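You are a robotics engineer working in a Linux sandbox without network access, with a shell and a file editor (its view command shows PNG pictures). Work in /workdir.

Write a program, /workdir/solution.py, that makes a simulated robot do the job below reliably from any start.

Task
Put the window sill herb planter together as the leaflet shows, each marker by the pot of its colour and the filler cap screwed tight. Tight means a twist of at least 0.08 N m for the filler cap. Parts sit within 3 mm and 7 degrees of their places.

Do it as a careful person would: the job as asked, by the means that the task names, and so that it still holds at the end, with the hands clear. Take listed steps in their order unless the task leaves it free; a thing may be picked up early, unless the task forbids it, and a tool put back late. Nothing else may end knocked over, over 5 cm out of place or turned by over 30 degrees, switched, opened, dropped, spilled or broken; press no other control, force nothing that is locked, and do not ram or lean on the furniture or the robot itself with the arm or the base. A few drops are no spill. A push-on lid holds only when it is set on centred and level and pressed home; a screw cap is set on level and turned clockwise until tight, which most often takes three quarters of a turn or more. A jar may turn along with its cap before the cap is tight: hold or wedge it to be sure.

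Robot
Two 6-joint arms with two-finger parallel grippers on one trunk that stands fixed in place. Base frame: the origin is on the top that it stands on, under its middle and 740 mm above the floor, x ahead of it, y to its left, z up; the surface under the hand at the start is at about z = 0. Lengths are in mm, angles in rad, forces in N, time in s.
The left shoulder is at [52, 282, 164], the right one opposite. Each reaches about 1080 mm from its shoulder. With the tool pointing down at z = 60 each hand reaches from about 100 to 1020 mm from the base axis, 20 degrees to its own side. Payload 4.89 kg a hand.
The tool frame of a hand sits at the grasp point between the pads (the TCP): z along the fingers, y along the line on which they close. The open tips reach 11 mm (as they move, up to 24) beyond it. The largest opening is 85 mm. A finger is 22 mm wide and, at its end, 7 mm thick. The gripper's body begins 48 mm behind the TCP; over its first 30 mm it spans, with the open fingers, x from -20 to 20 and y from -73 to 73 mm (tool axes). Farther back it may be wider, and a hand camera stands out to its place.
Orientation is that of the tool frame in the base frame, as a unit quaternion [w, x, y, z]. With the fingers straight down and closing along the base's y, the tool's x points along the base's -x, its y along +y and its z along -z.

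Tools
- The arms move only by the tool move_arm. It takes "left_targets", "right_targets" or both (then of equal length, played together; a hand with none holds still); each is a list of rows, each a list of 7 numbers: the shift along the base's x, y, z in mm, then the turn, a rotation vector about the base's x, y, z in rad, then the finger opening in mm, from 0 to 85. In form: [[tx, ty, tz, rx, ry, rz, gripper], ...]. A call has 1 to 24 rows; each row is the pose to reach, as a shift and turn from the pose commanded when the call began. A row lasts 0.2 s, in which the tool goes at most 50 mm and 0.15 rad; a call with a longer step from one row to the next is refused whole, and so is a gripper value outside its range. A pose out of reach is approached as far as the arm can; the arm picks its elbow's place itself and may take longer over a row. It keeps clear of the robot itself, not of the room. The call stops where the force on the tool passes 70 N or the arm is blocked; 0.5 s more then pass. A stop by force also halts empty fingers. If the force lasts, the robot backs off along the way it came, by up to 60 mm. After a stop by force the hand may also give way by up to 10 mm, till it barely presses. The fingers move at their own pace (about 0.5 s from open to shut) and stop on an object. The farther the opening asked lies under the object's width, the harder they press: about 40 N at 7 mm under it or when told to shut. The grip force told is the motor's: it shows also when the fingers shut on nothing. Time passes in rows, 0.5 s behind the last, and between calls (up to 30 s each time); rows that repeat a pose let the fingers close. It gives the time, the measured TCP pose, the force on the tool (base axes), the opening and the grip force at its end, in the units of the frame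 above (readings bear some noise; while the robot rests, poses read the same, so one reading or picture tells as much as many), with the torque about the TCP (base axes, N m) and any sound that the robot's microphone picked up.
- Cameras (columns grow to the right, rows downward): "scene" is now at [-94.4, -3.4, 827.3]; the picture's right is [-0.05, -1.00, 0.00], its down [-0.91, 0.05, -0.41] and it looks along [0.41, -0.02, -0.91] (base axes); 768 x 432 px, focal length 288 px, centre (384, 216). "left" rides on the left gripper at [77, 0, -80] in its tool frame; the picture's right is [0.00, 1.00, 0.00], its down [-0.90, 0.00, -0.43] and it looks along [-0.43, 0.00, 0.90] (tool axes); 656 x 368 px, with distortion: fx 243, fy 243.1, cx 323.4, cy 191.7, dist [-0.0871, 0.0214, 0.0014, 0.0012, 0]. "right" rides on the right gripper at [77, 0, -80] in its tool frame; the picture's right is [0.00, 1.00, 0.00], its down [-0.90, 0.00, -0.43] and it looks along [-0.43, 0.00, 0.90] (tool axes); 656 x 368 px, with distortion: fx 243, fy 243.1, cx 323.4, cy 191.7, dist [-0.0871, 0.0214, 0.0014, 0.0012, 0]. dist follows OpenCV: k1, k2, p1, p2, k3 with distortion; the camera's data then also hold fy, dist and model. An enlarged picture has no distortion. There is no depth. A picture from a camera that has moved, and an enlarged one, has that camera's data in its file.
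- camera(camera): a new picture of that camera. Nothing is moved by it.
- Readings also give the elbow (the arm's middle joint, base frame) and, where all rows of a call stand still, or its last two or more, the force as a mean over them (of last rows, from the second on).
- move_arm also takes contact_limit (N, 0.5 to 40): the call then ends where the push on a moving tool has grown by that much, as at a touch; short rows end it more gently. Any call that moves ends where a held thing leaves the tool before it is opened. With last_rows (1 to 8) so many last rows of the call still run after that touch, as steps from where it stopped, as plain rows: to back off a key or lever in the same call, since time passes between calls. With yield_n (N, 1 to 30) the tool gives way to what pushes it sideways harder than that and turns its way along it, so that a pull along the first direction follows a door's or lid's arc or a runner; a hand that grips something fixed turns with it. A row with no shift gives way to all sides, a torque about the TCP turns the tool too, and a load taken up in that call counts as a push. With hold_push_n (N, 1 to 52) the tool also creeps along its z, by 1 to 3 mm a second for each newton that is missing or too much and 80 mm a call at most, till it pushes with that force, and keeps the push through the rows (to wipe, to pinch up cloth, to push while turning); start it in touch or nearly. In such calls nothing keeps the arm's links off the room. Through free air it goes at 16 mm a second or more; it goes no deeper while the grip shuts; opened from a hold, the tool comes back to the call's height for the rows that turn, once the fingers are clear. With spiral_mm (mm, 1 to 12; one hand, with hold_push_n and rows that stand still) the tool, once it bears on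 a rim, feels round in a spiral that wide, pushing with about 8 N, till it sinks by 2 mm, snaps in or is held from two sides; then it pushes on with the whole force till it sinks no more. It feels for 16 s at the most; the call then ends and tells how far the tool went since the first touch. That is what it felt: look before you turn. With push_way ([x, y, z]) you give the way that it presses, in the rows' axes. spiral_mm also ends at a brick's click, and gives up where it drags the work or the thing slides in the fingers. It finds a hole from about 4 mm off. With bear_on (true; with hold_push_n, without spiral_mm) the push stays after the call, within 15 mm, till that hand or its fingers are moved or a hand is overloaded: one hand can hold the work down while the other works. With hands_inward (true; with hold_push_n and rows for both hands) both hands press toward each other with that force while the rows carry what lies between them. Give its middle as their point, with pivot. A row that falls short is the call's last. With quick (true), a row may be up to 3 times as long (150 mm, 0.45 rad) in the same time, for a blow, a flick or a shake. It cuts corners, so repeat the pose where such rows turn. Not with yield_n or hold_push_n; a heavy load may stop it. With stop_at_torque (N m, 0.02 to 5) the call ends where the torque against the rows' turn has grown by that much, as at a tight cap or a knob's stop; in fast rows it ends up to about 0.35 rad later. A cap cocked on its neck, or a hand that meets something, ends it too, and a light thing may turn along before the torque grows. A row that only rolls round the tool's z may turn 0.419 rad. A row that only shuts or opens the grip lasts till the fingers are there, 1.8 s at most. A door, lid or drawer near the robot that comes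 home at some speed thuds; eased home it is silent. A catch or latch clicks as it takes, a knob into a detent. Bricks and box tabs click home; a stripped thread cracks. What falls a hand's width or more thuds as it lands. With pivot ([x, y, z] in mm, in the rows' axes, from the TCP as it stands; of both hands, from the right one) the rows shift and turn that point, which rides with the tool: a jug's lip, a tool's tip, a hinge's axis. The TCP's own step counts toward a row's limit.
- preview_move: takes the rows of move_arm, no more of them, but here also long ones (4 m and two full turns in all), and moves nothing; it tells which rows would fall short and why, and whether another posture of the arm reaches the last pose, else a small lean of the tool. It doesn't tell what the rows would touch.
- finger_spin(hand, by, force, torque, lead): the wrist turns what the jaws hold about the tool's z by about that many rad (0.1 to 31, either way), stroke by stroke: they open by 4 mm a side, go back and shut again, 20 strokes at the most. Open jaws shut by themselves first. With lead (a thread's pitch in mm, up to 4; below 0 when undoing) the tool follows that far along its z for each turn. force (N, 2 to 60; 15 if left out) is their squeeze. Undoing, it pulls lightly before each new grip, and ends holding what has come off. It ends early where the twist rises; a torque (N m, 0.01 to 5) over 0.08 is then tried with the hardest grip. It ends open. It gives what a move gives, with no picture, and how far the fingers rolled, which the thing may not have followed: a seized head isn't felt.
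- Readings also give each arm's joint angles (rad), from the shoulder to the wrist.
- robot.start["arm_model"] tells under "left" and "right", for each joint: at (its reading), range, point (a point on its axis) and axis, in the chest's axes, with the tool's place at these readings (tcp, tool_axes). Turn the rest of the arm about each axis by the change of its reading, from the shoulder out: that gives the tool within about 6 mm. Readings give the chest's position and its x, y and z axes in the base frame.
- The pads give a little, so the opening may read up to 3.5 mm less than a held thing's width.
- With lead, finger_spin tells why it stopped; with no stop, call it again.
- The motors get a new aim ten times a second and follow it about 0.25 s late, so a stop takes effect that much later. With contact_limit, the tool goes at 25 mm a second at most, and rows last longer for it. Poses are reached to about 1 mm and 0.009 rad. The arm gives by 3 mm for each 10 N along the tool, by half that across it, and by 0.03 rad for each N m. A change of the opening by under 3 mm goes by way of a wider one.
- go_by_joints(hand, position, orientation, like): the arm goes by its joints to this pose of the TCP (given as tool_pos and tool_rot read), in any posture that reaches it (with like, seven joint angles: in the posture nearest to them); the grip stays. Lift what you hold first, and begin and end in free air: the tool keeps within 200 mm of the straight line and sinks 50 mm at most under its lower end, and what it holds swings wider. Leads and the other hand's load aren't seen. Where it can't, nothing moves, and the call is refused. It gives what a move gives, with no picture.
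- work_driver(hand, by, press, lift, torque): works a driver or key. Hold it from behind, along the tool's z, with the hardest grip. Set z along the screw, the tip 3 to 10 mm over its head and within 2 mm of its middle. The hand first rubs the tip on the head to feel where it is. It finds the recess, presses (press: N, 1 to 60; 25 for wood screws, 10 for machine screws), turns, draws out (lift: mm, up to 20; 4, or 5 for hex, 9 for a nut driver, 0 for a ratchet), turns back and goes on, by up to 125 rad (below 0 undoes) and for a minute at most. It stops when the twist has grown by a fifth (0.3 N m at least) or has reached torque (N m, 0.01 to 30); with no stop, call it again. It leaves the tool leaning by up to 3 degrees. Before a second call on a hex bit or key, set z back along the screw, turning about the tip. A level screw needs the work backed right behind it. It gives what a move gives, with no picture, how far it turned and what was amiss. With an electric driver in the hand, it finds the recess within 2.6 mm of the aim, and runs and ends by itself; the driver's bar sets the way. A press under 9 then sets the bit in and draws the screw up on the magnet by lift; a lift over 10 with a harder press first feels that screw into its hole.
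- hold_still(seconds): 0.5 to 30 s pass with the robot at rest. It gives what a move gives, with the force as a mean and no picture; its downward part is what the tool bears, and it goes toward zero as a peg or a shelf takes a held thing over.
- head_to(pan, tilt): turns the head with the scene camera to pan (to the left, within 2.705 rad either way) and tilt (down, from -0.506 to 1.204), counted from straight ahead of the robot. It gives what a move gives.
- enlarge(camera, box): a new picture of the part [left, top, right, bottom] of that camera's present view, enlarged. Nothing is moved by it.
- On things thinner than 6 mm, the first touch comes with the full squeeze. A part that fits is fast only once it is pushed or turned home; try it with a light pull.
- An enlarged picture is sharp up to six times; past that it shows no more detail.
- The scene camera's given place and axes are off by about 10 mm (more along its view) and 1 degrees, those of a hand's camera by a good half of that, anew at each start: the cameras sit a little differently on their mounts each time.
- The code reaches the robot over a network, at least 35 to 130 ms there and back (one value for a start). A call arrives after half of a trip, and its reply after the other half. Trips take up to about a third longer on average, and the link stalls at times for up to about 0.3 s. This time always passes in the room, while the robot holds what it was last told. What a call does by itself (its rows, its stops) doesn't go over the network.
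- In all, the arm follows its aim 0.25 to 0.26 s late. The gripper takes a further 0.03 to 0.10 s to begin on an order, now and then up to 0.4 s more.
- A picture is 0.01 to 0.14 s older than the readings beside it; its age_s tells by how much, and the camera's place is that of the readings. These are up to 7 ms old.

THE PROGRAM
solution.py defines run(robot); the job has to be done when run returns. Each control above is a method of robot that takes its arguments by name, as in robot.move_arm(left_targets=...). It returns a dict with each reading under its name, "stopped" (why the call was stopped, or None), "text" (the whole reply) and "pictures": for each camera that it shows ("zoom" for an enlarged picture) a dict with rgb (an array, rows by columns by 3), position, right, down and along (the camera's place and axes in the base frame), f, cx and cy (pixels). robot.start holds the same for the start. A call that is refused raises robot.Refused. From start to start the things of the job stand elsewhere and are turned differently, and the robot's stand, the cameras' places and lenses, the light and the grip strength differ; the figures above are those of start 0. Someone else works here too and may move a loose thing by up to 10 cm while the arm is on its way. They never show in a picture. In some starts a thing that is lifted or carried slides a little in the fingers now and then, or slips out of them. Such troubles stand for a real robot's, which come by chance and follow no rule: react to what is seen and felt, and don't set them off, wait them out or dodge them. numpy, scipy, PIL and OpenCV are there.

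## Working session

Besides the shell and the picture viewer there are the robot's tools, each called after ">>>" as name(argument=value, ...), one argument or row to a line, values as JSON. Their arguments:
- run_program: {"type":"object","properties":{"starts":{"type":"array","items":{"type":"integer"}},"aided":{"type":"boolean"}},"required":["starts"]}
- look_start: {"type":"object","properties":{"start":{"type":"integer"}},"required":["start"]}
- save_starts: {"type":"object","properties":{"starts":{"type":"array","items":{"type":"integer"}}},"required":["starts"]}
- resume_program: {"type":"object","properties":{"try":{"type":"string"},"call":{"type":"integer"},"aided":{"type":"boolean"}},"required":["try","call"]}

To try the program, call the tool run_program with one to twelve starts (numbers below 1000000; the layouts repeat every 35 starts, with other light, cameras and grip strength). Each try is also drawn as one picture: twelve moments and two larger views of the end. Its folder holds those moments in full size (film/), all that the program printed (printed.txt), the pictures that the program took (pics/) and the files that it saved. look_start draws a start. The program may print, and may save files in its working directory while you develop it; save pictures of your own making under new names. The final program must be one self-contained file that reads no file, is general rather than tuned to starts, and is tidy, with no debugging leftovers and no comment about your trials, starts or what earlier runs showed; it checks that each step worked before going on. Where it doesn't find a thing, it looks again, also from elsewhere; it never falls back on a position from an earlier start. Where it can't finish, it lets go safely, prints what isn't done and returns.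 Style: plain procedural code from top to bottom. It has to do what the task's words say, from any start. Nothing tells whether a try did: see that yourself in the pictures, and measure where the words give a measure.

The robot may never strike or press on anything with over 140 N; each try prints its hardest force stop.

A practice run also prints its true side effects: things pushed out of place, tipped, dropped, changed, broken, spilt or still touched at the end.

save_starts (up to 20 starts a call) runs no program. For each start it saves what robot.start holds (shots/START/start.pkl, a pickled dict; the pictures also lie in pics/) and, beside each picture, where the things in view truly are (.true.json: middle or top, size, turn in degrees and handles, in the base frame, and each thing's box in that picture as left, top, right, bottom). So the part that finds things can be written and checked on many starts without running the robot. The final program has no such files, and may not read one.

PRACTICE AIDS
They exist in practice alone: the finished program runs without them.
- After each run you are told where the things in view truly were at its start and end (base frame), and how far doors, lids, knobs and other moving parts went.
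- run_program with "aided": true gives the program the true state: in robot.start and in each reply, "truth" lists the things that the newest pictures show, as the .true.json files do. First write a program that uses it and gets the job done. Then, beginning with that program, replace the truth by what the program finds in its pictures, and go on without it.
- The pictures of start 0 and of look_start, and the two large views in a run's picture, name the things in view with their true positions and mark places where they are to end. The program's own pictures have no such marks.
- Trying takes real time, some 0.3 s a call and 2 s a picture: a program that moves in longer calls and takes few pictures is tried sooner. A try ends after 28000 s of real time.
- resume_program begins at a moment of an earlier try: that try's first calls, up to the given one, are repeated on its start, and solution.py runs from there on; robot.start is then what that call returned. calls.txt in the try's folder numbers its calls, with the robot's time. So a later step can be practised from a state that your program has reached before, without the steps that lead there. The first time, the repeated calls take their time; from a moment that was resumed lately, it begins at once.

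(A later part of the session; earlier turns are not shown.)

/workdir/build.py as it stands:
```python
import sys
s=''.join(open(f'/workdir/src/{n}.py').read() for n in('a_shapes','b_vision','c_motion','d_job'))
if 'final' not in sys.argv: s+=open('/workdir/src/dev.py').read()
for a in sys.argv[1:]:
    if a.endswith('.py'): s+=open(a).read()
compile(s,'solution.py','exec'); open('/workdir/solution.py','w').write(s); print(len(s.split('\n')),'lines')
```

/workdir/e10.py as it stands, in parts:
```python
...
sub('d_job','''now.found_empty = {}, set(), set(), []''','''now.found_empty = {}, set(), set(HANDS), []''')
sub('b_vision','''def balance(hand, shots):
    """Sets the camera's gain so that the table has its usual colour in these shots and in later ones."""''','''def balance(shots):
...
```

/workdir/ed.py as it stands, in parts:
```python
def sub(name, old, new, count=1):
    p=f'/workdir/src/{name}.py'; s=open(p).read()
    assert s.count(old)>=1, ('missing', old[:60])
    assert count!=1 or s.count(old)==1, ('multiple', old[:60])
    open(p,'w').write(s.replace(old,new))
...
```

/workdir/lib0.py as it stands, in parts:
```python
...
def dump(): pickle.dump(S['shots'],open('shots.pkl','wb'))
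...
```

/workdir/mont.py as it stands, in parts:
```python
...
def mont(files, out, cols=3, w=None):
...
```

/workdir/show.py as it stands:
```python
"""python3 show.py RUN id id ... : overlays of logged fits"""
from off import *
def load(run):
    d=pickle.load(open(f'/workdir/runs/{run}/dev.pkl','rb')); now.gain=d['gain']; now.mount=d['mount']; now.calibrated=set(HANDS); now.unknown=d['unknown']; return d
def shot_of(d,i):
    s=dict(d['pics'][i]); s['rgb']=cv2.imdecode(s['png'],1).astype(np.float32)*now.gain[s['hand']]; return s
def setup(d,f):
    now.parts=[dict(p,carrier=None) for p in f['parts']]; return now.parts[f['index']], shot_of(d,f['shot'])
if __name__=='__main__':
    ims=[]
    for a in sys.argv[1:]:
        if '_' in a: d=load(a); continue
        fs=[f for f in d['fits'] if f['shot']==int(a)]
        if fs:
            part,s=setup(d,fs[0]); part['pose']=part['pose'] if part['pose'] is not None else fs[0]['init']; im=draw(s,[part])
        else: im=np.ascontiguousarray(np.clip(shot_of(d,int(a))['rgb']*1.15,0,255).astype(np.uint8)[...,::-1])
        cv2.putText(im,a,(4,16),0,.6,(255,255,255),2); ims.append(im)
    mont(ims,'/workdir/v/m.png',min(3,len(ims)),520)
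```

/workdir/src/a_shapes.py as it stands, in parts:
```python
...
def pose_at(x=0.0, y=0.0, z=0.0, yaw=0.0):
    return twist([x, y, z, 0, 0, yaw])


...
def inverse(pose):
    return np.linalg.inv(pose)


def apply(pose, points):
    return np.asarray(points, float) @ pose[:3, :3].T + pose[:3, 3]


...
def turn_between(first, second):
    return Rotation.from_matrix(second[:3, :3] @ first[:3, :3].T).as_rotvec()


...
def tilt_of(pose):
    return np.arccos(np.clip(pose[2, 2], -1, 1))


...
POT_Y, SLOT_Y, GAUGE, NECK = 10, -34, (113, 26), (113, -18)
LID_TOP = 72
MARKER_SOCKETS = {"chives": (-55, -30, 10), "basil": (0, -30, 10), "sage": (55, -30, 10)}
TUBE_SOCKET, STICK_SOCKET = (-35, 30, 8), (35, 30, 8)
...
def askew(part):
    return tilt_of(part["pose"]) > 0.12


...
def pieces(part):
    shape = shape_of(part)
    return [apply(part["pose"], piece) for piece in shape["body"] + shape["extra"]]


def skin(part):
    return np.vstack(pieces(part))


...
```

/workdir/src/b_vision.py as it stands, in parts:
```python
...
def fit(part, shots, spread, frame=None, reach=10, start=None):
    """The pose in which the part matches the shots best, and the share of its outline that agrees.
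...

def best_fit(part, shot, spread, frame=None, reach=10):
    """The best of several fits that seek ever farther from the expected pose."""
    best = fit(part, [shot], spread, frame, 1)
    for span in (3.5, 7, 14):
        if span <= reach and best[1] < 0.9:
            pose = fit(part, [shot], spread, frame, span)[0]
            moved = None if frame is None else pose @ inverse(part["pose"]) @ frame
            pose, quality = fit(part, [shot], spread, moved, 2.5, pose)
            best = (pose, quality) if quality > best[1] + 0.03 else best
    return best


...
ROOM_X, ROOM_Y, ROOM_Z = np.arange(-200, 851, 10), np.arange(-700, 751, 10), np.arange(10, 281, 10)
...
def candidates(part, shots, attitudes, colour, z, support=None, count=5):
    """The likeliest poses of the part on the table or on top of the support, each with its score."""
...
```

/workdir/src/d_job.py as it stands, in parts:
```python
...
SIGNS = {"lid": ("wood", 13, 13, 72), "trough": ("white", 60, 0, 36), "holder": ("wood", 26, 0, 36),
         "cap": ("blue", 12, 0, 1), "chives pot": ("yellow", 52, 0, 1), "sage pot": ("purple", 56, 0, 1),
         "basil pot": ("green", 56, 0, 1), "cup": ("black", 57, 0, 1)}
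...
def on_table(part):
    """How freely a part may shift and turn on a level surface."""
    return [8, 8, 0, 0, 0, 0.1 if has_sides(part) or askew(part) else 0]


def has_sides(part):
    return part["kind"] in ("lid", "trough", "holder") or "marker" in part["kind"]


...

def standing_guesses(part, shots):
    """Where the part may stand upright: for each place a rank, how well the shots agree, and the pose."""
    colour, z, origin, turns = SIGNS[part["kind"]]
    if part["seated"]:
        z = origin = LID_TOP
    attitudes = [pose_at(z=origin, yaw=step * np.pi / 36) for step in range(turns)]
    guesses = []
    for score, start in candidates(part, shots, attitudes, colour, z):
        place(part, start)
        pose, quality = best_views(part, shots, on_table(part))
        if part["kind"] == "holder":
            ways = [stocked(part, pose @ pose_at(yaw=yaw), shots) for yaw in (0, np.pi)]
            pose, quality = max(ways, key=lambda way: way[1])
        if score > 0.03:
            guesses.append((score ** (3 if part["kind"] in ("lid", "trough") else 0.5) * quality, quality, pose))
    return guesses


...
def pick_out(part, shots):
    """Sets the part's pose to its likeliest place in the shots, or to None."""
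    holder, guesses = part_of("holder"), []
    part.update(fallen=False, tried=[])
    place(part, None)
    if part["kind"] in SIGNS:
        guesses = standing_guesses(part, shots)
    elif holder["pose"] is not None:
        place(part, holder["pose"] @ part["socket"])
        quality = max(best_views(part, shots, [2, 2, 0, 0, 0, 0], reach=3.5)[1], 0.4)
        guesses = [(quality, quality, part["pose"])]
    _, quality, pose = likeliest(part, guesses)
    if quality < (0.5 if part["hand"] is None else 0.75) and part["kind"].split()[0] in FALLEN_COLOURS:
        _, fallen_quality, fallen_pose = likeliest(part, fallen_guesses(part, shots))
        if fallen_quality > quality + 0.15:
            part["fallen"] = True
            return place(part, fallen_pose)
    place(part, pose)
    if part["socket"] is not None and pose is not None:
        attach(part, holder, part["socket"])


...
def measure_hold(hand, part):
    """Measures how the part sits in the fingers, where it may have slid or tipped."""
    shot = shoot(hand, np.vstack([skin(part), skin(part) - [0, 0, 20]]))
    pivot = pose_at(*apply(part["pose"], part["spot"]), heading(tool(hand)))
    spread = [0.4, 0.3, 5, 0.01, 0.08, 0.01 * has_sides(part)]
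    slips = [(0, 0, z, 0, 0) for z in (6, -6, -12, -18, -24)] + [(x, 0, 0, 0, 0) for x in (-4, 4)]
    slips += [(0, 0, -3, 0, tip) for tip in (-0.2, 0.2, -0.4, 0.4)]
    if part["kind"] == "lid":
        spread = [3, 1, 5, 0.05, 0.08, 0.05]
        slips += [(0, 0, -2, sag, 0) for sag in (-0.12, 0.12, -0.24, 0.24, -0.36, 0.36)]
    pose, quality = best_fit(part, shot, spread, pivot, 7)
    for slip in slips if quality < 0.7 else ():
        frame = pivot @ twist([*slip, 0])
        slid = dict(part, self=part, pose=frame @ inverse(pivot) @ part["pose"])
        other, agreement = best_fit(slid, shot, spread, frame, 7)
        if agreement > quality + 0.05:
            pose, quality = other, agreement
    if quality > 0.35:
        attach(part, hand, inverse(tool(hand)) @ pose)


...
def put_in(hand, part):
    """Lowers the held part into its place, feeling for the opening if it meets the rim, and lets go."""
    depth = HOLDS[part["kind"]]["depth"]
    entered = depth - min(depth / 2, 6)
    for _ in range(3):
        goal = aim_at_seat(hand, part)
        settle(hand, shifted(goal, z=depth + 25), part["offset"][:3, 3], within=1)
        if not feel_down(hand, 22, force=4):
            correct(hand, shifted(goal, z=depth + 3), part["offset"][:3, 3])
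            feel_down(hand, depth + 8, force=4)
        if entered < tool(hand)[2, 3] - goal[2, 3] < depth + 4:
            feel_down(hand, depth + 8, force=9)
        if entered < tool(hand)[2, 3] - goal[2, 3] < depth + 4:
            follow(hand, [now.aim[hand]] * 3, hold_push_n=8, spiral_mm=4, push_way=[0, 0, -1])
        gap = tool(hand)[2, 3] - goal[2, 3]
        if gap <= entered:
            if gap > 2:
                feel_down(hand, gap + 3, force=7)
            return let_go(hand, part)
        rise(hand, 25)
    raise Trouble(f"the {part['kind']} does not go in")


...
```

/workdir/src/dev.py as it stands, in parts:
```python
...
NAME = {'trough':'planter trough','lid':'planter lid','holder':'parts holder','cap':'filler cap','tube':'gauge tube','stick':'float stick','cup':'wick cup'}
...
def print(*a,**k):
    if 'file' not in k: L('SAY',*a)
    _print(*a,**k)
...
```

```bash
cd /workdir; cat > t_hold.py <<'EOF'
"""offline: near fit against far fits, for logged in-hand measurements"""
from show import *
import glob
def job(run):
    try: d=load(run)
    except Exception as e: return []
    out=[]
    for f in d['fits']:
        if f['tag']!='hold' or f.get('spot') is None: continue
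        part,s=setup(d,f); part['pose']=f['init']
        T=s['tool']; heading=np.arctan2(-T[0,1],T[1,1])
        pivot=pose_at(*apply(part['pose'],f['spot']),heading)
        sides=part['kind']=='lid' or 'marker' in part['kind']
        spread=[3,1,5,.05,.08,.05] if part['kind']=='lid' else [0.4,0.3,5,0.01,0.08,0.01*sides]
        ts=[t for t in f['truth'] if t['name']==NAME.get(part['kind'],part['kind'])]
        if not ts: continue
        t=min(ts,key=lambda t:np.linalg.norm(np.array(t['centre'])-part['pose'][:3,3]))
        res=[fit(part,[s],spread,pivot,1)]
        for span in(3.5,7):
            pose=fit(part,[s],spread,pivot,span)[0]
            res.append(fit(part,[s],spread,pose@inverse(part['pose'])@pivot,2.5,pose))
        def desc(p):
            pts=skin(dict(kind=part['kind'],pose=p)); c=(pts.min(0)+pts.max(0))/2
            return [np.linalg.norm(c[:2]-t['centre'][:2]),pts[:,2].min()-t['foot_top_z'][0],np.degrees(tilt_of(p))-t['tilt'],np.linalg.norm(turn_between(p,part['pose']))]
        out.append(dict(run=run,id=f['shot'],kind=part['kind'],init=desc(part['pose']),res=[desc(p)+[q] for p,q in res],tt=t['tilt']))
    return out
if __name__=='__main__':
    from multiprocessing import Pool
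    runs=[p.split('/')[1] for p in sorted(glob.glob('runs/0[23]*/dev.pkl')) if p.split('/')[1][:3]>='022']
    with Pool(2) as P: R=[x for o in P.map(job,runs,1) for x in o]
    pickle.dump(R,open('t_hold.pkl','wb')); print(len(R))
EOF
OMP_NUM_THREADS=1 timeout 560 python3 t_hold.py; cat > t_hold2.py <<'EOF'
import pickle,numpy as np
np.set_printoptions(suppress=True,linewidth=200,precision=2)
R=pickle.load(open('t_hold.pkl','rb'))
for r in R:
    res=np.array(r['res'])
    if (res[:,3]>0.08).any() or r['tt']>4: print(r['run'],r['id'],r['kind'],'true tilt',r['tt'],'init',np.array(r['init'][:3]),*res)
EOF
python3 t_hold2.py
```

```text
286
024_start41 20 cap true tilt 1 init [ 0.69  0.16 -0.49] [0.57 0.31 0.62 0.03 0.78] [ 0.64  0.24 -0.07  0.02  0.81] [ 0.26 -2.08  9.22  0.18  0.78]
024_start42 14 lid true tilt 8 init [ 0.59 18.28 -7.89] [ 2.2  12.01 -4.05  0.07  0.33] [0.71 1.05 0.3  0.14 0.98] [0.71 1.05 0.3  0.14 0.98]
024_start45 20 cap true tilt 1 init [ 0.48 -4.39 -0.55] [ 0.29 -0.26  2.24  0.06  0.77] [ 0.72 -1.33  8.64  0.17  0.81] [ 0.41 -0.6   3.83  0.09  0.8 ]
024_start46 74 sage pot true tilt 1 init [ 0.71 12.89 -0.98] [ 0.83 10.57  2.97  0.07  0.23] [ 0.92 10.01  3.68  0.08  0.39] [0.97 0.34 0.53 0.03 0.84]
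029_start20 20 cap true tilt 0 init [1.1  0.21 0.45] [1.39 0.55 0.39 0.   0.79] [ 1.94 -1.16  9.25  0.17  0.8 ] [ 2.3  -0.8  11.29  0.2   0.85]
029_start20 22 cap true tilt 11 init [  1.53   6.7  -10.9 ] [  1.93   7.18 -10.5    0.01   0.85] [ 2.12  8.2  -9.82  0.02  0.89] [ 2.1   8.12 -9.84  0.02  0.89]
033_start20 22 cap true tilt 0 init [0.84 0.36 0.14] [1.36 0.67 0.39 0.01 0.81] [ 1.75 -1.02  9.21  0.16  0.78] [ 1.84 -0.91  9.94  0.17  0.82]
033_start20 65 basil pot true tilt 73 init [  2.09 -13.4  -72.69] [  2.12 -13.85 -71.84   0.02   0.09] [  2.08 -13.97 -62.2    0.19   0.18] [  1.94 -10.34 -68.12   0.08   0.2 ]
033_start20 168 basil pot true tilt 0 init [ 0.81 -0.69  0.61] [ 0.34 -0.85  6.44  0.1   0.7 ] [ 0.43 -0.64  6.39  0.1   0.7 ] [ 0.4  -0.71  7.07  0.11  0.68]
037_start20 36 cap true tilt 0 init [0.11 0.02 0.34] [0.81 0.6  0.11 0.01 0.8 ] [0.88 0.39 0.36 0.01 0.79] [ 1.27 -0.95 11.63  0.21  0.85]
037_start20 38 cap true tilt 11 init [  1.     6.6  -10.78] [  1.36   8.07 -10.25   0.02   0.86] [ 1.5   8.8  -9.96  0.02  0.87] [ 1.49  8.75 -9.96  0.02  0.89]
037_start3520 24 cap true tilt 0 init [0.51 0.23 0.35] [0.43 0.6  0.35 0.01 0.84] [ 0.83 -1.1   9.67  0.17  0.75] [ 0.73 -1.13  8.73  0.16  0.73]
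037_start3520 76 chives pot true tilt 2 init [ 1.91 24.27 -1.48] [ 2.2  24.24 -0.79  0.03  0.25] [ 2.52 27.31 -1.43  0.01  0.33] [ 2.09 29.28 10.06  0.22  0.39]
```

```bash
cd /workdir; cat ed.py; python3 - <<'EOF'
from ed import *
sub('b_vision','''def best_fit(part, shot, spread, frame=None, reach=10):''','''def better_fit(first, second):
    """The first fit, unless the second agrees clearly more, and the more so the farther it is turned."""
    margin = 0.04 + np.linalg.norm(turn_between(first[0], second[0])) / 2
    return second if second[1] > first[1] + margin else first


def best_fit(part, shot, spread, frame=None, reach=10):''')
sub('b_vision','''            pose, quality = fit(part, [shot], spread, moved, 2.5, pose)
            best = (pose, quality) if quality > best[1] + 0.03 else best
''','''            best = better_fit(best, fit(part, [shot], spread, moved, 2.5, pose))
''')
sub('d_job','''        other, agreement = best_fit(slid, shot, spread, frame, 7)
        if agreement > quality + 0.05:
            pose, quality = other, agreement
''','''        pose, quality = better_fit((pose, quality), best_fit(slid, shot, spread, frame, 7))
''')
sub('d_job','''        if gap <= entered:
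''','''        # A cap that has caught on its neck would lift the lid, so it is let go and judged by sight.
        if gap <= (depth + 4 if part["kind"] == "cap" else entered):
''')
EOF
grep -h "left the fingers" runs/0[23]*/printed.txt | sort | uniq -c; ls -d runs/0[23]* | wc -l; for f in $(grep -l "lid left the fingers" runs/*/dev.txt); do echo $f; grep -v preview $f | grep -B1 -A6 "lid left the fingers" | grep -E "thud|left the tool|found lid|look" | cut -c1-200 | head -3; done
```

```text
def sub(name, old, new, count=1):
    p=f'/workdir/src/{name}.py'; s=open(p).read()
    assert s.count(old)>=1, ('missing', old[:60])
    assert count!=1 or s.count(old)==1, ('multiple', old[:60])
    open(p,'w').write(s.replace(old,new))
def fn(name, func, new):
    import re
    p=f'/workdir/src/{name}.py'; s=open(p).read()
    m=re.search(r'^def '+func+r'\(.*?(?=^\S|\Z)', s[:], re.S|re.M) 
    start=s.index('def '+func+'('); rest=s[start:]; lines=rest.split('\n'); k=1
    while k<len(lines) and (lines[k]=='' or lines[k][0]==' '): k+=1
    while lines[k-1]=='': k-=1
    end=start+len('\n'.join(lines[:k]))
    open(p,'w').write(s[:start]+new.strip('\n')+s[end:])
      2 basil marker: the basil marker left the fingers
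      3 basil pot: the basil pot left the fingers
      3 cap: the cap left the fingers
      6 chives marker: the chives marker left the fingers
      2 chives pot: the chives pot left the fingers
      5 cup: the cup left the fingers
      5 lid: the lid left the fingers
      5 sage marker: the sage marker left the fingers
      1 sage pot: the sage pot left the fingers
      6 stick: the stick left the fingers
      6 tube: the tube left the fingers
59
runs/018_start16/dev.txt
[39 81s]     move_arm l {} [161.1  50.6 325.6] w 0.0 F [0.7, 0.1, 0.3] ['heard: thud', 'stopped in row 21 (left hand): the held thing left the tool; the commanded pose is now the measured one'] 
[54 115s]  found lid err [ 0.4 16.7] dfoot 11.0 dyaw 3.1 tilt 0.0/158 true [351.0, 194.0, 21.0]
runs/021_start16/dev.txt
[41 82s]     move_arm l {} [135.8 203.7 140.4] w 0.0 F [0.1, -0.6, -0.3] ['stopped in row 4 (left hand): the held thing left the tool; the commanded pose is now the measured one'] 
[44 92s]   look l lid FAIL [0.39] moved [ 0.1 -2.8 -6.2] err [ 107.6 -285.4] dfoot 51.8 dyaw -92.4 tilt 0.5/0 true [141.0, 187.0, 13.0] # 15
[47 101s]   look r lid FAIL [0.36] moved [-0.2 -3.2 -0.7] err [ 107.3 -285.9] dfoot 56.4 dyaw -92.9 tilt 1.4/0 true [141.0, 187.0, 13.0] # 16
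runs/023_start8/dev.txt
[43 82s]   look r lid FAIL [0.41] moved [ 1.3 -0.9 -6.2] err [157.1 103.1] dfoot 52.4 dyaw -24.2 tilt 0.2/0 true [231.0, -117.0, 13.0] # 15
[45 84s]   look r lid FAIL [0.42] moved [ 1.7 -0.8 -6.5] err [157.4 103.1] dfoot 51.6 dyaw -24.2 tilt 0.6/0 true [231.0, -117.0, 13.0] # 16
[47 87s]   look r lid FAIL [0.36] moved [ 1.8  0.1 -6.6] err [157.6 104.1] dfoot 51.3 dyaw -24.6 tilt 0.4/0 true [231.0, -117.0, 13.0] # 17
runs/026_start13/dev.txt
[44 85s]     move_arm r {} [331.    0.3 319.7] w 55.2 F [-0.2, 0.0, 0.6] ['heard: thud'] 
[47 90s]   look r lid FAIL [0.33] moved [ 1.3  3.9 -7.4] err [4.1 4.3] dfoot -21.3 dyaw -46.1 tilt 2.8/0 true [326.0, 1.0, 79.0] # 15
[49 92s]   look r lid FAIL [0.3] moved [ 0.6 -0.1 -6.6] err [3.5 0.4] dfoot -14.4 dyaw -44.9 tilt 0.8/0 true [326.0, 1.0, 79.0] # 16
runs/037_start20/dev.txt
[49 91s]     move_arm r {} [254.3 -10.3 326. ] w 0.1 F [0.9, -0.1, -0.2] ['heard: thud', 'stopped in row 16 (right hand): the held thing left the tool; the commanded pose is now the measured one'] 
[51 100s]   look r lid FAIL [0.25] moved [-1.  -0.1 -4.8] err [205.7 -27.5] dfoot 53.4 dyaw -155.5 tilt 0.4/0 true [207.0, -11.0, 13.0] # 19
[53 102s]   look r lid FAIL [0.39] moved [ 2.   0.1 -7.7] err [208.7 -27.4] dfoot 48.8 dyaw -154.8 tilt 1.0/0 true [207.0, -11.0, 13.0] # 20
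```

```bash
cd /workdir; cat runs/026_start13/printed.txt | head; grep -v preview runs/026_start13/dev.txt | sed -n '14,60p' | cut -c1-230
```

```text
lid: the lid left the fingers
lid: the lid is no longer where it was seen
lid: the lid is no longer where it was seen
lid: the lid is no longer where it was seen
lid: the lid is no longer where it was seen
lid: the lid is no longer where it was seen
lid: the lid is no longer where it was seen
lid: the lid is no longer where it was seen
lid: the lid is no longer where it was seen
Not done: install the lid
[29 53s]  found cup err [ 1.8 -0.6] dfoot -0.0 tilt 0.0/0 true [272.0, 373.0, 30.0]
[29 53s]  plan lid [181.6  20.8  13. ] right (8, 10, -3) yaw 90 lean 0
[31 69s]   look r lid OK [0.9] moved [-0.4  0.2  0. ] err [0.2 1. ] dfoot -0.0 dyaw -0.4 tilt 0.0/0 true [181.0, 20.0, 13.0] # 12
[33 70s]   look r lid OK [0.93] moved [ 0.  -0.1  0. ] err [0.2 0.9] dfoot -0.0 dyaw -0.4 tilt 0.0/0 true [181.0, 20.0, 13.0] # 13
[35 71s]     move_arm r {'contact_limit': 5} [170.8  29.4  24.7] w 62.4 F [0.7, -0.2, 0.4] [] 
[40 78s]   hold lid [0.8] w 30.8 moved [0.3 0.5 0.2] err [0.1 1. ] dfoot -0.6 dyaw -0.5 tilt 0.2/0 true [183.0, 20.0, 43.0] # 14
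[41 79s]   gripped 30.8 22.4
[41 79s] SAY INJECT lid carry
[44 85s]     move_arm r {} [331.    0.3 319.7] w 55.2 F [-0.2, 0.0, 0.6] ['heard: thud'] 
[45 88s] SAY lid: the lid left the fingers
[45 88s] INSTALL lid
[47 90s]   look r lid FAIL [0.33] moved [ 1.3  3.9 -7.4] err [4.1 4.3] dfoot -21.3 dyaw -46.1 tilt 2.8/0 true [326.0, 1.0, 79.0] # 15
[49 92s]   look r lid FAIL [0.3] moved [ 0.6 -0.1 -6.6] err [3.5 0.4] dfoot -14.4 dyaw -44.9 tilt 0.8/0 true [326.0, 1.0, 79.0] # 16
[51 95s]   look r lid FAIL [0.29] moved [ 0.4  0.6 -7. ] err [3.4 1.1] dfoot -15.2 dyaw -45.1 tilt 0.5/0 true [326.0, 1.0, 79.0] # 17
[65 122s]  found lid err [  33.2 -338.6] dfoot -66.0 dyaw 105.0 tilt 0.0/0 true [326.0, 1.0, 79.0]
[65 122s]  found trough err [-0.3 -0.8] dfoot -0.0 dyaw -179.5 tilt 0.0/0 true [328.0, 1.0, 33.0]
[65 122s]  found holder None
[65 122s]  found cap err [ 2.5 -1.6] dfoot -0.0 tilt 0.0/0 true [259.0, -279.0, 8.0]
[65 122s]  found basil pot err [ 1.7 -0.9] dfoot -0.0 tilt 0.0/0 true [356.0, 351.0, 51.0]
[65 122s]  found sage pot err [-0.6 -0.4] dfoot -0.0 tilt 0.0/0 true [391.0, 227.0, 51.0]
[65 122s]  found chives pot err [ 0.8 -0.6] dfoot -0.0 tilt 0.0/0 true [553.0, 280.0, 54.0]
[65 122s]  found cup err [ 2.4 -2.2] dfoot -0.0 tilt 0.0/0 true [552.0, 362.0, 30.0]
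[65 122s]  found cup err [0.7 2.3] dfoot -0.0 tilt 0.0/0 true [260.0, 221.0, 30.0]
[65 122s]  found cup err [ 1.7 -0.7] dfoot -0.0 tilt 0.0/0 true [272.0, 373.0, 30.0]
[66 139s]  plan lid [ 359.2 -337.6   13. ] right (8, 10, -3) yaw -90 lean 0
[68 142s]   look r lid FAIL [0.05] moved [-2.2  4.4  0. ] err [  31.  -334.1] dfoot -66.0 dyaw 101.5 tilt 0.0/0 true [326.0, 1.0, 79.0] # 24
[68 142s] SAY lid: the lid is no longer where it was seen
[68 142s] INSTALL lid
[70 145s]   look r lid FAIL [0.37] moved [ 3.2  3.6 -7.9] err [4.8 2.8] dfoot -20.1 dyaw -46.1 tilt 2.3/0 true [326.0, 1.0, 79.0] # 25
[72 147s]   look r lid FAIL [0.29] moved [ 1.4  1.2 -6.2] err [3.1 0.4] dfoot -13.7 dyaw -44.9 tilt 0.5/0 true [326.0, 1.0, 79.0] # 26
[74 150s]   look r lid FAIL [0.27] moved [ 1.2  1.1 -5.7] err [2.9 0.4] dfoot -13.9 dyaw -44.8 tilt 0.8/0 true [326.0, 1.0, 79.0] # 27
[88 176s]  found lid err [  33.5 -338.9] dfoot -66.0 dyaw 105.2 tilt 0.0/0 true [326.0, 1.0, 79.0]
[88 176s]  found trough err [ 0.4 -1.4] dfoot -0.0 dyaw -179.9 tilt 0.0/0 true [328.0, 1.0, 33.0]
[88 176s]  found holder None
[88 176s]  found cap err [ 2.6 -1.7] dfoot -0.0 tilt 0.0/0 true [259.0, -279.0, 8.0]
[88 176s]  found basil pot err [ 2.6 -0.5] dfoot -0.0 tilt 0.0/0 true [356.0, 351.0, 51.0]
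[88 176s]  found sage pot err [ 1.5 -1.7] dfoot -0.0 tilt 0.0/0 true [391.0, 227.0, 51.0]
[88 176s]  found chives pot err [ 1.3 -0.5] dfoot -0.0 tilt 0.0/0 true [553.0, 280.0, 54.0]
[88 176s]  found cup err [ 2.8 -2.1] dfoot -0.0 tilt 0.0/0 true [552.0, 362.0, 30.0]
[88 176s]  found cup err [1.2 1.5] dfoot -0.0 tilt 0.0/0 true [260.0, 221.0, 30.0]
[88 176s]  found cup err [ 2.4 -0.5] dfoot -0.0 tilt 0.0/0 true [272.0, 373.0, 30.0]
[89 193s]  plan lid [ 359.5 -337.9   13. ] right (8, 10, -3) yaw -90 lean 0
[91 195s]   look r lid FAIL [0.04] moved [-3.2  2.6  0. ] err [  30.3 -336.3] dfoot -66.0 dyaw 104.1 tilt 0.0/0 true [326.0, 1.0, 79.0] # 34
[91 195s] SAY lid: the lid is no longer where it was seen
[91 195s] INSTALL lid
[93 198s]   look r lid FAIL [0.32] moved [ 1.2  4.1 -6.8] err [3.6 2.6] dfoot -16.4 dyaw -45.0 tilt 1.0/0 true [326.0, 1.0, 79.0] # 35
[95 200s]   look r lid FAIL [0.28] moved [ 1.   3.  -5.4] err [3.4 1.6] dfoot -15.3 dyaw -45.1 tilt 1.1/0 true [326.0, 1.0, 79.0] # 36
028 (final build src_027, unaided): 20 FAIL (basil pot not found at close look), 21-24 ok (22: lid and cup slipped out, recovered)
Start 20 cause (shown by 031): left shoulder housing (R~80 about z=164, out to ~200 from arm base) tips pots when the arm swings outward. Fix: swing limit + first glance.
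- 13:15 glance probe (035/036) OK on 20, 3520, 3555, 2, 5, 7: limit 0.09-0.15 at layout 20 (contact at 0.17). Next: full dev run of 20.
```

```bash
cd /workdir; ls runs/037_start3520; head -c 2500 runs/037_start3520/calls.txt; echo; sed -n '40,56p' runs/037_start3520/calls.txt | cut -c1-200
```

```text
calls.txt
dev.pkl
dev.txt
film
film.png
pics
printed.txt
solution.py
1 3.8 s move_arm
2 3.8 s enlarge
3 6.2 s move_arm
4 6.3 s enlarge
5 10.3 s move_arm
6 10.4 s enlarge
7 12.6 s move_arm
8 12.7 s enlarge
9 15.1 s preview_move
10 19.9 s move_arm
11 20.9 s move_arm
12 21.0 s preview_move
13 23.4 s move_arm
14 23.4 s enlarge
15 23.5 s preview_move
16 25.5 s move_arm
17 25.5 s enlarge
18 25.6 s preview_move
19 28.4 s move_arm
20 28.5 s enlarge
21 28.6 s preview_move
22 33.4 s move_arm
23 34.4 s move_arm
24 34.4 s preview_move
25 36.8 s move_arm
26 36.9 s enlarge
27 37.0 s preview_move
28 40.1 s move_arm
29 40.2 s enlarge
30 40.3 s preview_move
31 44.7 s move_arm
32 44.7 s enlarge
33 46.0 s preview_move
34 50.8 s move_arm
35 51.7 s move_arm
36 51.8 s enlarge
37 53.2 s move_arm
38 53.3 s enlarge
39 57.1 s move_arm
40 57.1 s enlarge
41 57.4 s preview_move
42 62.1 s move_arm
43 63.2 s move_arm
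44 63.3 s preview_move
45 67.3 s move_arm
46 67.3 s enlarge
47 68.8 s move_arm
48 68.8 s enlarge
49 72.6 s move_arm
50 72.7 s enlarge
51 83.1 s preview_move
52 83.2 s preview_move
53 83.3 s preview_move
54 86.6 s move_arm
55 86.7 s enlarge
56 87.7 s move_arm
57 87.8 s enlarge
58 88.6 s move_arm
59 90.8 s move_arm
60 92.5 s move_arm
61 93.8 s move_arm
62 93.9 s enlarge
63 94.2 s preview_move
64 94.9 s move_arm
65 95.1 s preview_move
66 95.2 s preview_move
67 95.3 s preview_move
68 100.1 s move_arm
69 103.3 s move_arm
70 103.4 s enlarge
71 103.6 s enlarge
72 105.0 s move_arm
73 106.7 s move_arm
74 107.5 s move_arm
75 109.0 s move_arm
76 110.2 s move_arm
77 111.7 s move_arm
78 111.8 s preview_move
79 111.9 s preview_move
80 113.4 s move_arm
81 113.5 s enlarge
82 114.1 s preview_move
83 114.2 s preview_move
84 114.3 s preview_move
85 116.8 s move_arm
86 116.9 s enlarge
87 118.0 s move_arm
88 118.8 s move_arm
89 118.9 s enlarge
90 120.8 s move_arm
91 121.5 s move_arm
92 122.9 s move_arm
93 124.3 s move_arm
94 124.4 s preview_move
95 124.5 s preview_move
96 124.5 s preview_move
97 128.3 s move_arm
98 128.4 s enlarge
99 128.6 s enlarge
100 129.4 s move_arm
101 131.2 s move_arm
102 132.6 s move_arm
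103 133.8 s move_arm
104 135.4 s move_arm
105 135.4 s preview_move
106 135.5 s preview_move
107 138.1 s move_arm
108 138.2 s enlarge
109 138.2 s enlarge
110 138.4 s preview_move
111 141.5 s move_arm
112 141.6 s preview_move
113 141.7 s preview_move
114 144.9 s move_arm
115 145.0 s preview_move
116 145.1 s enlarge
117 146.1 s move_arm
118 146.9 s move_arm
119 148.5 s move_arm
120 149.8 s move_arm
121 149.9 s preview_move
122 152.3 s move_arm
123 152.3 s en
40 57.1 s enlarge
41 57.4 s preview_move
42 62.1 s move_arm
43 63.2 s move_arm
44 63.3 s preview_move
45 67.3 s move_arm
46 67.3 s enlarge
47 68.8 s move_arm
48 68.8 s enlarge
49 72.6 s move_arm
50 72.7 s enlarge
51 83.1 s preview_move
52 83.2 s preview_move
53 83.3 s preview_move
54 86.6 s move_arm
55 86.7 s enlarge
56 87.7 s move_arm
```

```bash
cd /workdir; python3 - <<'EOF'
import glob,re
for f in sorted(glob.glob('runs/0[123]*/dev.txt')):
    L=[l for l in open(f) if 'preview' not in l]
    inj=False;g=None;plan=None
    for i,l in enumerate(L):
        if 'INSTALL' in l: inj=False
        if 'INJECT' in l: inj=True
        if ' plan ' in l: plan=l.split('plan')[1][:40]
        if 'contact_limit\': 5' in l: g=re.match(r'\[(\d+) (\d+)s',l).groups()
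        if 'left the fingers' in l and not inj:
            prev=[x for x in L[max(0,i-3):i] if 'move_arm' in x]
            p=prev[-1] if prev else ''
            print(f.split('/')[1],plan,'| grip',g,'|',p[:12],p[p.find('}')+1:p.find('}')+26],re.findall(r'row \d+',p))
EOF
grep -h "look . cap" runs/0[23]*/dev.txt | grep -E ", (8[0-9]|79)\.0\] #" | sed 's/.*cap //' | cut -c1-18 | sort | uniq -c | sort -k2 | head -40
```

```text
018_start16  lid [141.6 200.3  13. ] left (-68, 10,  | grip ('36', '76') | [39 81s]      [161.1  50.6 325.6] w 0. ['row 21']
021_start16  lid [143.4 197.4  13. ] left (8, 10, -3 | grip ('37', '77') | [41 82s]      [135.8 203.7 140.4] w 0. ['row 4']
025_start5  chives marker [ 333.  -285.2   30.2] ri | grip ('607', '1145') | [609 1147s]   [ 354.3 -306.5   71.9] w ['row 4']
027_start2  cup [470.6 283.3   0. ] left (0, 0, 52) | grip ('247', '471') | [249 475s]    [471.7 287.9  89.2] w 0. ['row 4']
037_start20  lid [163.4   4.6  13. ] right (8, 10, - | grip ('44', '86') | [49 91s]      [254.3 -10.3 326. ] w 0. ['row 16']
      1 FAIL [0.24] moved 
      1 FAIL [0.41] moved 
      1 FAIL [0.42] moved 
      1 FAIL [0.45] moved 
      1 FAIL [0.47] moved 
      1 FAIL [0.4] moved [
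      1 OK [0.52] moved [-
      1 OK [0.68] moved [-
      1 OK [0.94] moved [-
      2 OK [0.95] moved [ 
      1 OK [0.95] moved [0
      2 OK [0.96] moved [ 
      2 OK [0.97] moved [ 
      7 OK [0.97] moved [-
      7 OK [0.98] moved [ 
     10 OK [0.98] moved [-
     16 OK [0.99] moved [ 
     24 OK [0.99] moved [-
      5 OK [1.0] moved [ 0
     10 OK [1.0] moved [-0
      1 OK [1.0] moved [0.
```

```bash
cd /workdir; cat > t_unk.py <<'EOF'
from show import *
ims=[]
for run in sys.argv[1:]:
    d=load(run); u=d['unknown']
    im=cv2.applyColorMap((u/280*255).astype(np.uint8),cv2.COLORMAP_JET)
    im=cv2.resize(im,None,fx=5,fy=5,interpolation=cv2.INTER_NEAREST)
    f=d['fits'][0]
    for p in f['parts']:
        if p['pose'] is not None:
            for s in pieces(p):
                q=np.c_[(s[:,1]-ROOM_Y[0])/2+2,(s[:,0]-ROOM_X[0])/2+2].astype(np.int32)
                cv2.polylines(im,[cv2.convexHull(q)],True,(255,255,255),1)
    im=np.ascontiguousarray(im[::-1,::-1]); cv2.putText(im,run,(4,16),0,.6,(255,255,255),2); ims.append(im)
mont(ims,'/workdir/v/m.png',2,730)
EOF
python3 t_unk.py 037_start3520 033_start5 024_start42 024_start48; cat mkfault.py
```

```text
"""python3 mkfault.py "{start: {kind: fault}}" -> x4.py ; faults: lift, carry, seat (drop), lidoff, selfoff, cock"""
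import sys,pickle
F=eval(sys.argv[1]); ids={tuple(pickle.load(open(f'shots/{n}/start.pkl','rb'))['left_tool_pos']):F[n] for n in F}
open('x4.py','w').write(f'''
ALLF={ {tuple(float(v) for v in k):v for k,v in ids.items()} }
FAULT={{}}
RNG=None
def fault(kind,name):
    if not DEV.get('init_f'):
        global RNG; RNG=np.random.default_rng(int(abs(now.robot.start['left_tool_pos'][0])*10)+{sys.argv[2] if len(sys.argv)>2 else 0}); DEV['init_f']=1; k=min(ALLF,key=lambda k:np.linalg.norm(np.array(k)-now.robot.start['left_tool_pos'])); FAULT.update(ALLF[k])
    if FAULT.get(kind)==name:
        del FAULT[kind]; L('SAY INJECT',kind,name); return True
def slip_out(hand):
    p=held_by(hand)
    for g in (min(opening_of(hand)+25,85),0):
        now.grip[hand]=g; note(now.robot.move_arm(**{{hand+'_targets':rows_for(hand,[now.aim[hand]]*2)}}))
    check_hold(hand)
_pu=pick_up
def pick_up(part):
    if fault(part['kind'],'selfoff'): place(part['carrier'] or part, shifted((part['carrier'] or part)['pose'],-50,35))
    _pu(part); hand=part['hand']
    if fault(part['kind'],'lift'): rise(hand,45); slip_out(hand)
    if fault(part['kind'],'carry'):
        t=open_setting(hand,part,part['offset']); r=open_route(hand,shifted(seat_pose(part)@pose_at(yaw=t)@inverse(part['offset']),z=90)); move(hand,r[:max(1,int(len(r)*RNG.uniform(.15,.85)))]); slip_out(hand)
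    if fault(part['kind'],'lidoff'): place(base_of(part),shifted(base_of(part)['pose'],-50,45))
_as=aim_at_seat
def aim_at_seat(hand,part):
    g=_as(hand,part)
    if fault(part['kind'],'seat'): slip_out(hand)
    if fault(part['kind'],'cock'): g=seat_pose(part)@twist([0,0,0,0.2,0,0])@inverse(seat_pose(part))@g
    if fault(part['kind'],'aside'): g=shifted(g,7,3)
    if fault(part['kind'],'rim'):
        settle(hand,shifted(g,3.6,0,14)); feel_down(hand,12,force=3); let_go(hand,part); part['pose']=None; raise Trouble('set on the rim')
    return g
_at=attempt
def attempt(step,part):
    if not _at(step,part):
        L('SAY GAVE UP',part['kind'])
        if in_hand(part): clear_hand(part['hand'])
        if part['kind']=='cap' or part['kind']=='lid': return False
        part['seated']=True; attach(part,part_of('lid'),shifted(part['seat'],z=-300))
    return True
''')
```

View /workdir/v/m.png

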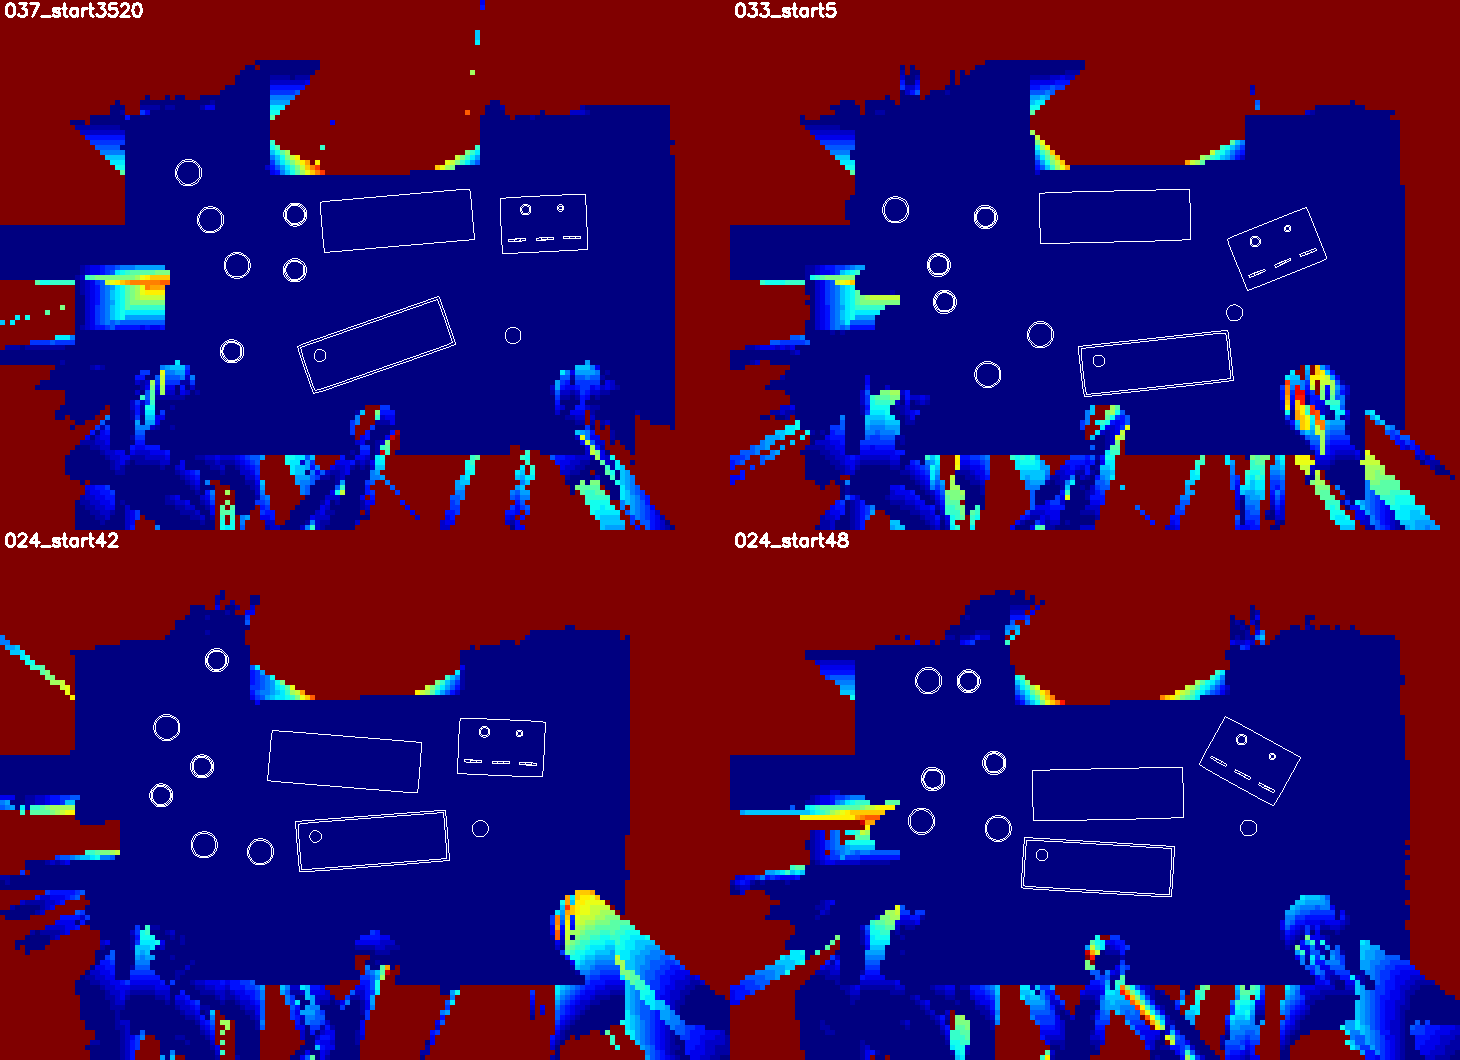

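```bash
cd /workdir; cp -r src src_038; python3 - <<'EOF'
from ed import *
sub('a_shapes','LID_TOP = 72\n','TROUGH_TOP, LID_HEIGHT, LID_TOP = 66, 13, 72\n')
sub('d_job','''    """How freely a part may shift and turn on a level surface."""
    return [8, 8, 0, 0, 0, 0.1 if has_sides(part) or askew(part) else 0]
''','''    """How freely a part may shift and turn on a level surface; a lid that has slipped may also slope."""
    if loose_lid(part):
        return [8, 8, 8, 0.1, 0.1, 0.1]
    return [8, 8, 0, 0, 0, 0.1 if has_sides(part) or askew(part) else 0]


def loose_lid(part):
    return part["kind"] == "lid" and part["hand"] is not None and not part["seated"]
''')
sub('d_job','''def standing_guesses(part, shots):
    """Where the part may stand upright: for each place a rank, how well the shots agree, and the pose."""
    colour, z, origin, turns = SIGNS[part["kind"]]
    if part["seated"]:
        z = origin = LID_TOP
    attitudes = [pose_at(z=origin, yaw=step * np.pi / 36) for step in range(turns)]
    guesses = []
    for score, start in candidates(part, shots, attitudes, colour, z):
''','''def standing_guesses(part, shots, floor=0):
    """Where the part may stand upright: for each place a rank, how well the shots agree, and the pose."""
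    colour, z, origin, turns = SIGNS[part["kind"]]
    attitudes = [pose_at(z=floor + origin, yaw=step * np.pi / 36) for step in range(turns)]
    guesses = []
    for score, start in candidates(part, shots, attitudes, colour, floor + z):
''')
sub('d_job','''        guesses = standing_guesses(part, shots)
    elif''','''        floors = (0, TROUGH_TOP / 2, TROUGH_TOP) if loose_lid(part) else [(LID_TOP - LID_HEIGHT) * part["seated"]]
        guesses = [guess for floor in floors for guess in standing_guesses(part, shots, floor)]
    elif''')
EOF
grep -n "LID_TOP\|\b13\b\|\b66\b" src/[a-d]_*.py; cat > x7.py <<'EOF'
_ls=leaflet_steps
def leaflet_steps(): return _ls()[:1]
EOF
python3 mkfault.py "{0:{'lid':'carry'},1:{'lid':'carry'},3:{'lid':'carry'},4:{'lid':'seat'},7:{'lid':'carry'},8:{'lid':'seat'},13:{'lid':'carry'},14:{'lid':'carry'}}" 5; python3 build.py x4.py x7.py
```

```text
src/a_shapes.py:120:TROUGH_TOP, LID_HEIGHT, LID_TOP = 66, 13, 72
src/a_shapes.py:132:    "trough": dict(colour="white", body=[], extra=[block(300, 100, 0, 66)],
src/a_shapes.py:133:                   edges=(square_edge(300, 100, 66, share=0.8), "bright")),
src/a_shapes.py:134:    "lid": dict(colour="wood", body=[], extra=[LID_PLATE, block(291, 91, -13, -6), LID_NECK],
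src/a_shapes.py:148:                                 extra=[cone(14, 18, 66, height)], edges=(round_hole(20.2, 63.5, count=48), "lit"))
src/b_vision.py:275:    so_far = np.zeros(13)
src/d_job.py:14:SIGNS = {"lid": ("wood", 13, 13, 72), "trough": ("white", 60, 0, 36), "holder": ("wood", 26, 0, 36),
src/d_job.py:88:    supports = [(None, 0)] + [(other, top) for other, top in ((lid, LID_TOP), (holder, 28))
src/d_job.py:119:        floors = (0, TROUGH_TOP / 2, TROUGH_TOP) if loose_lid(part) else [(LID_TOP - LID_HEIGHT) * part["seated"]]
src/d_job.py:274:         "cup": dict(spots=[(0, 0, 52)], width=51.2, opening=68, bite=13, depth=44)}
src/d_job.py:277:                                bite=10 if herb == "chives" else 13)
src/d_job.py:313:    return trough @ pose_at(z=LID_TOP, yaw=0 if np.cos(yaw_of(trough) + 1.05) > 0 else np.pi)
src/d_job.py:521:        carrier, rest = None, pose_at(*rest[:2, 3], LID_TOP, yaw_of(rest))
src/d_job.py:552:        part["pose"] = pose_at(*part["pose"][:2, 3], LID_TOP, yaw_of(part["pose"]))
src/d_job.py:553:        attach(part_of("trough"), part, pose_at(z=-LID_TOP))
1749 lines
```

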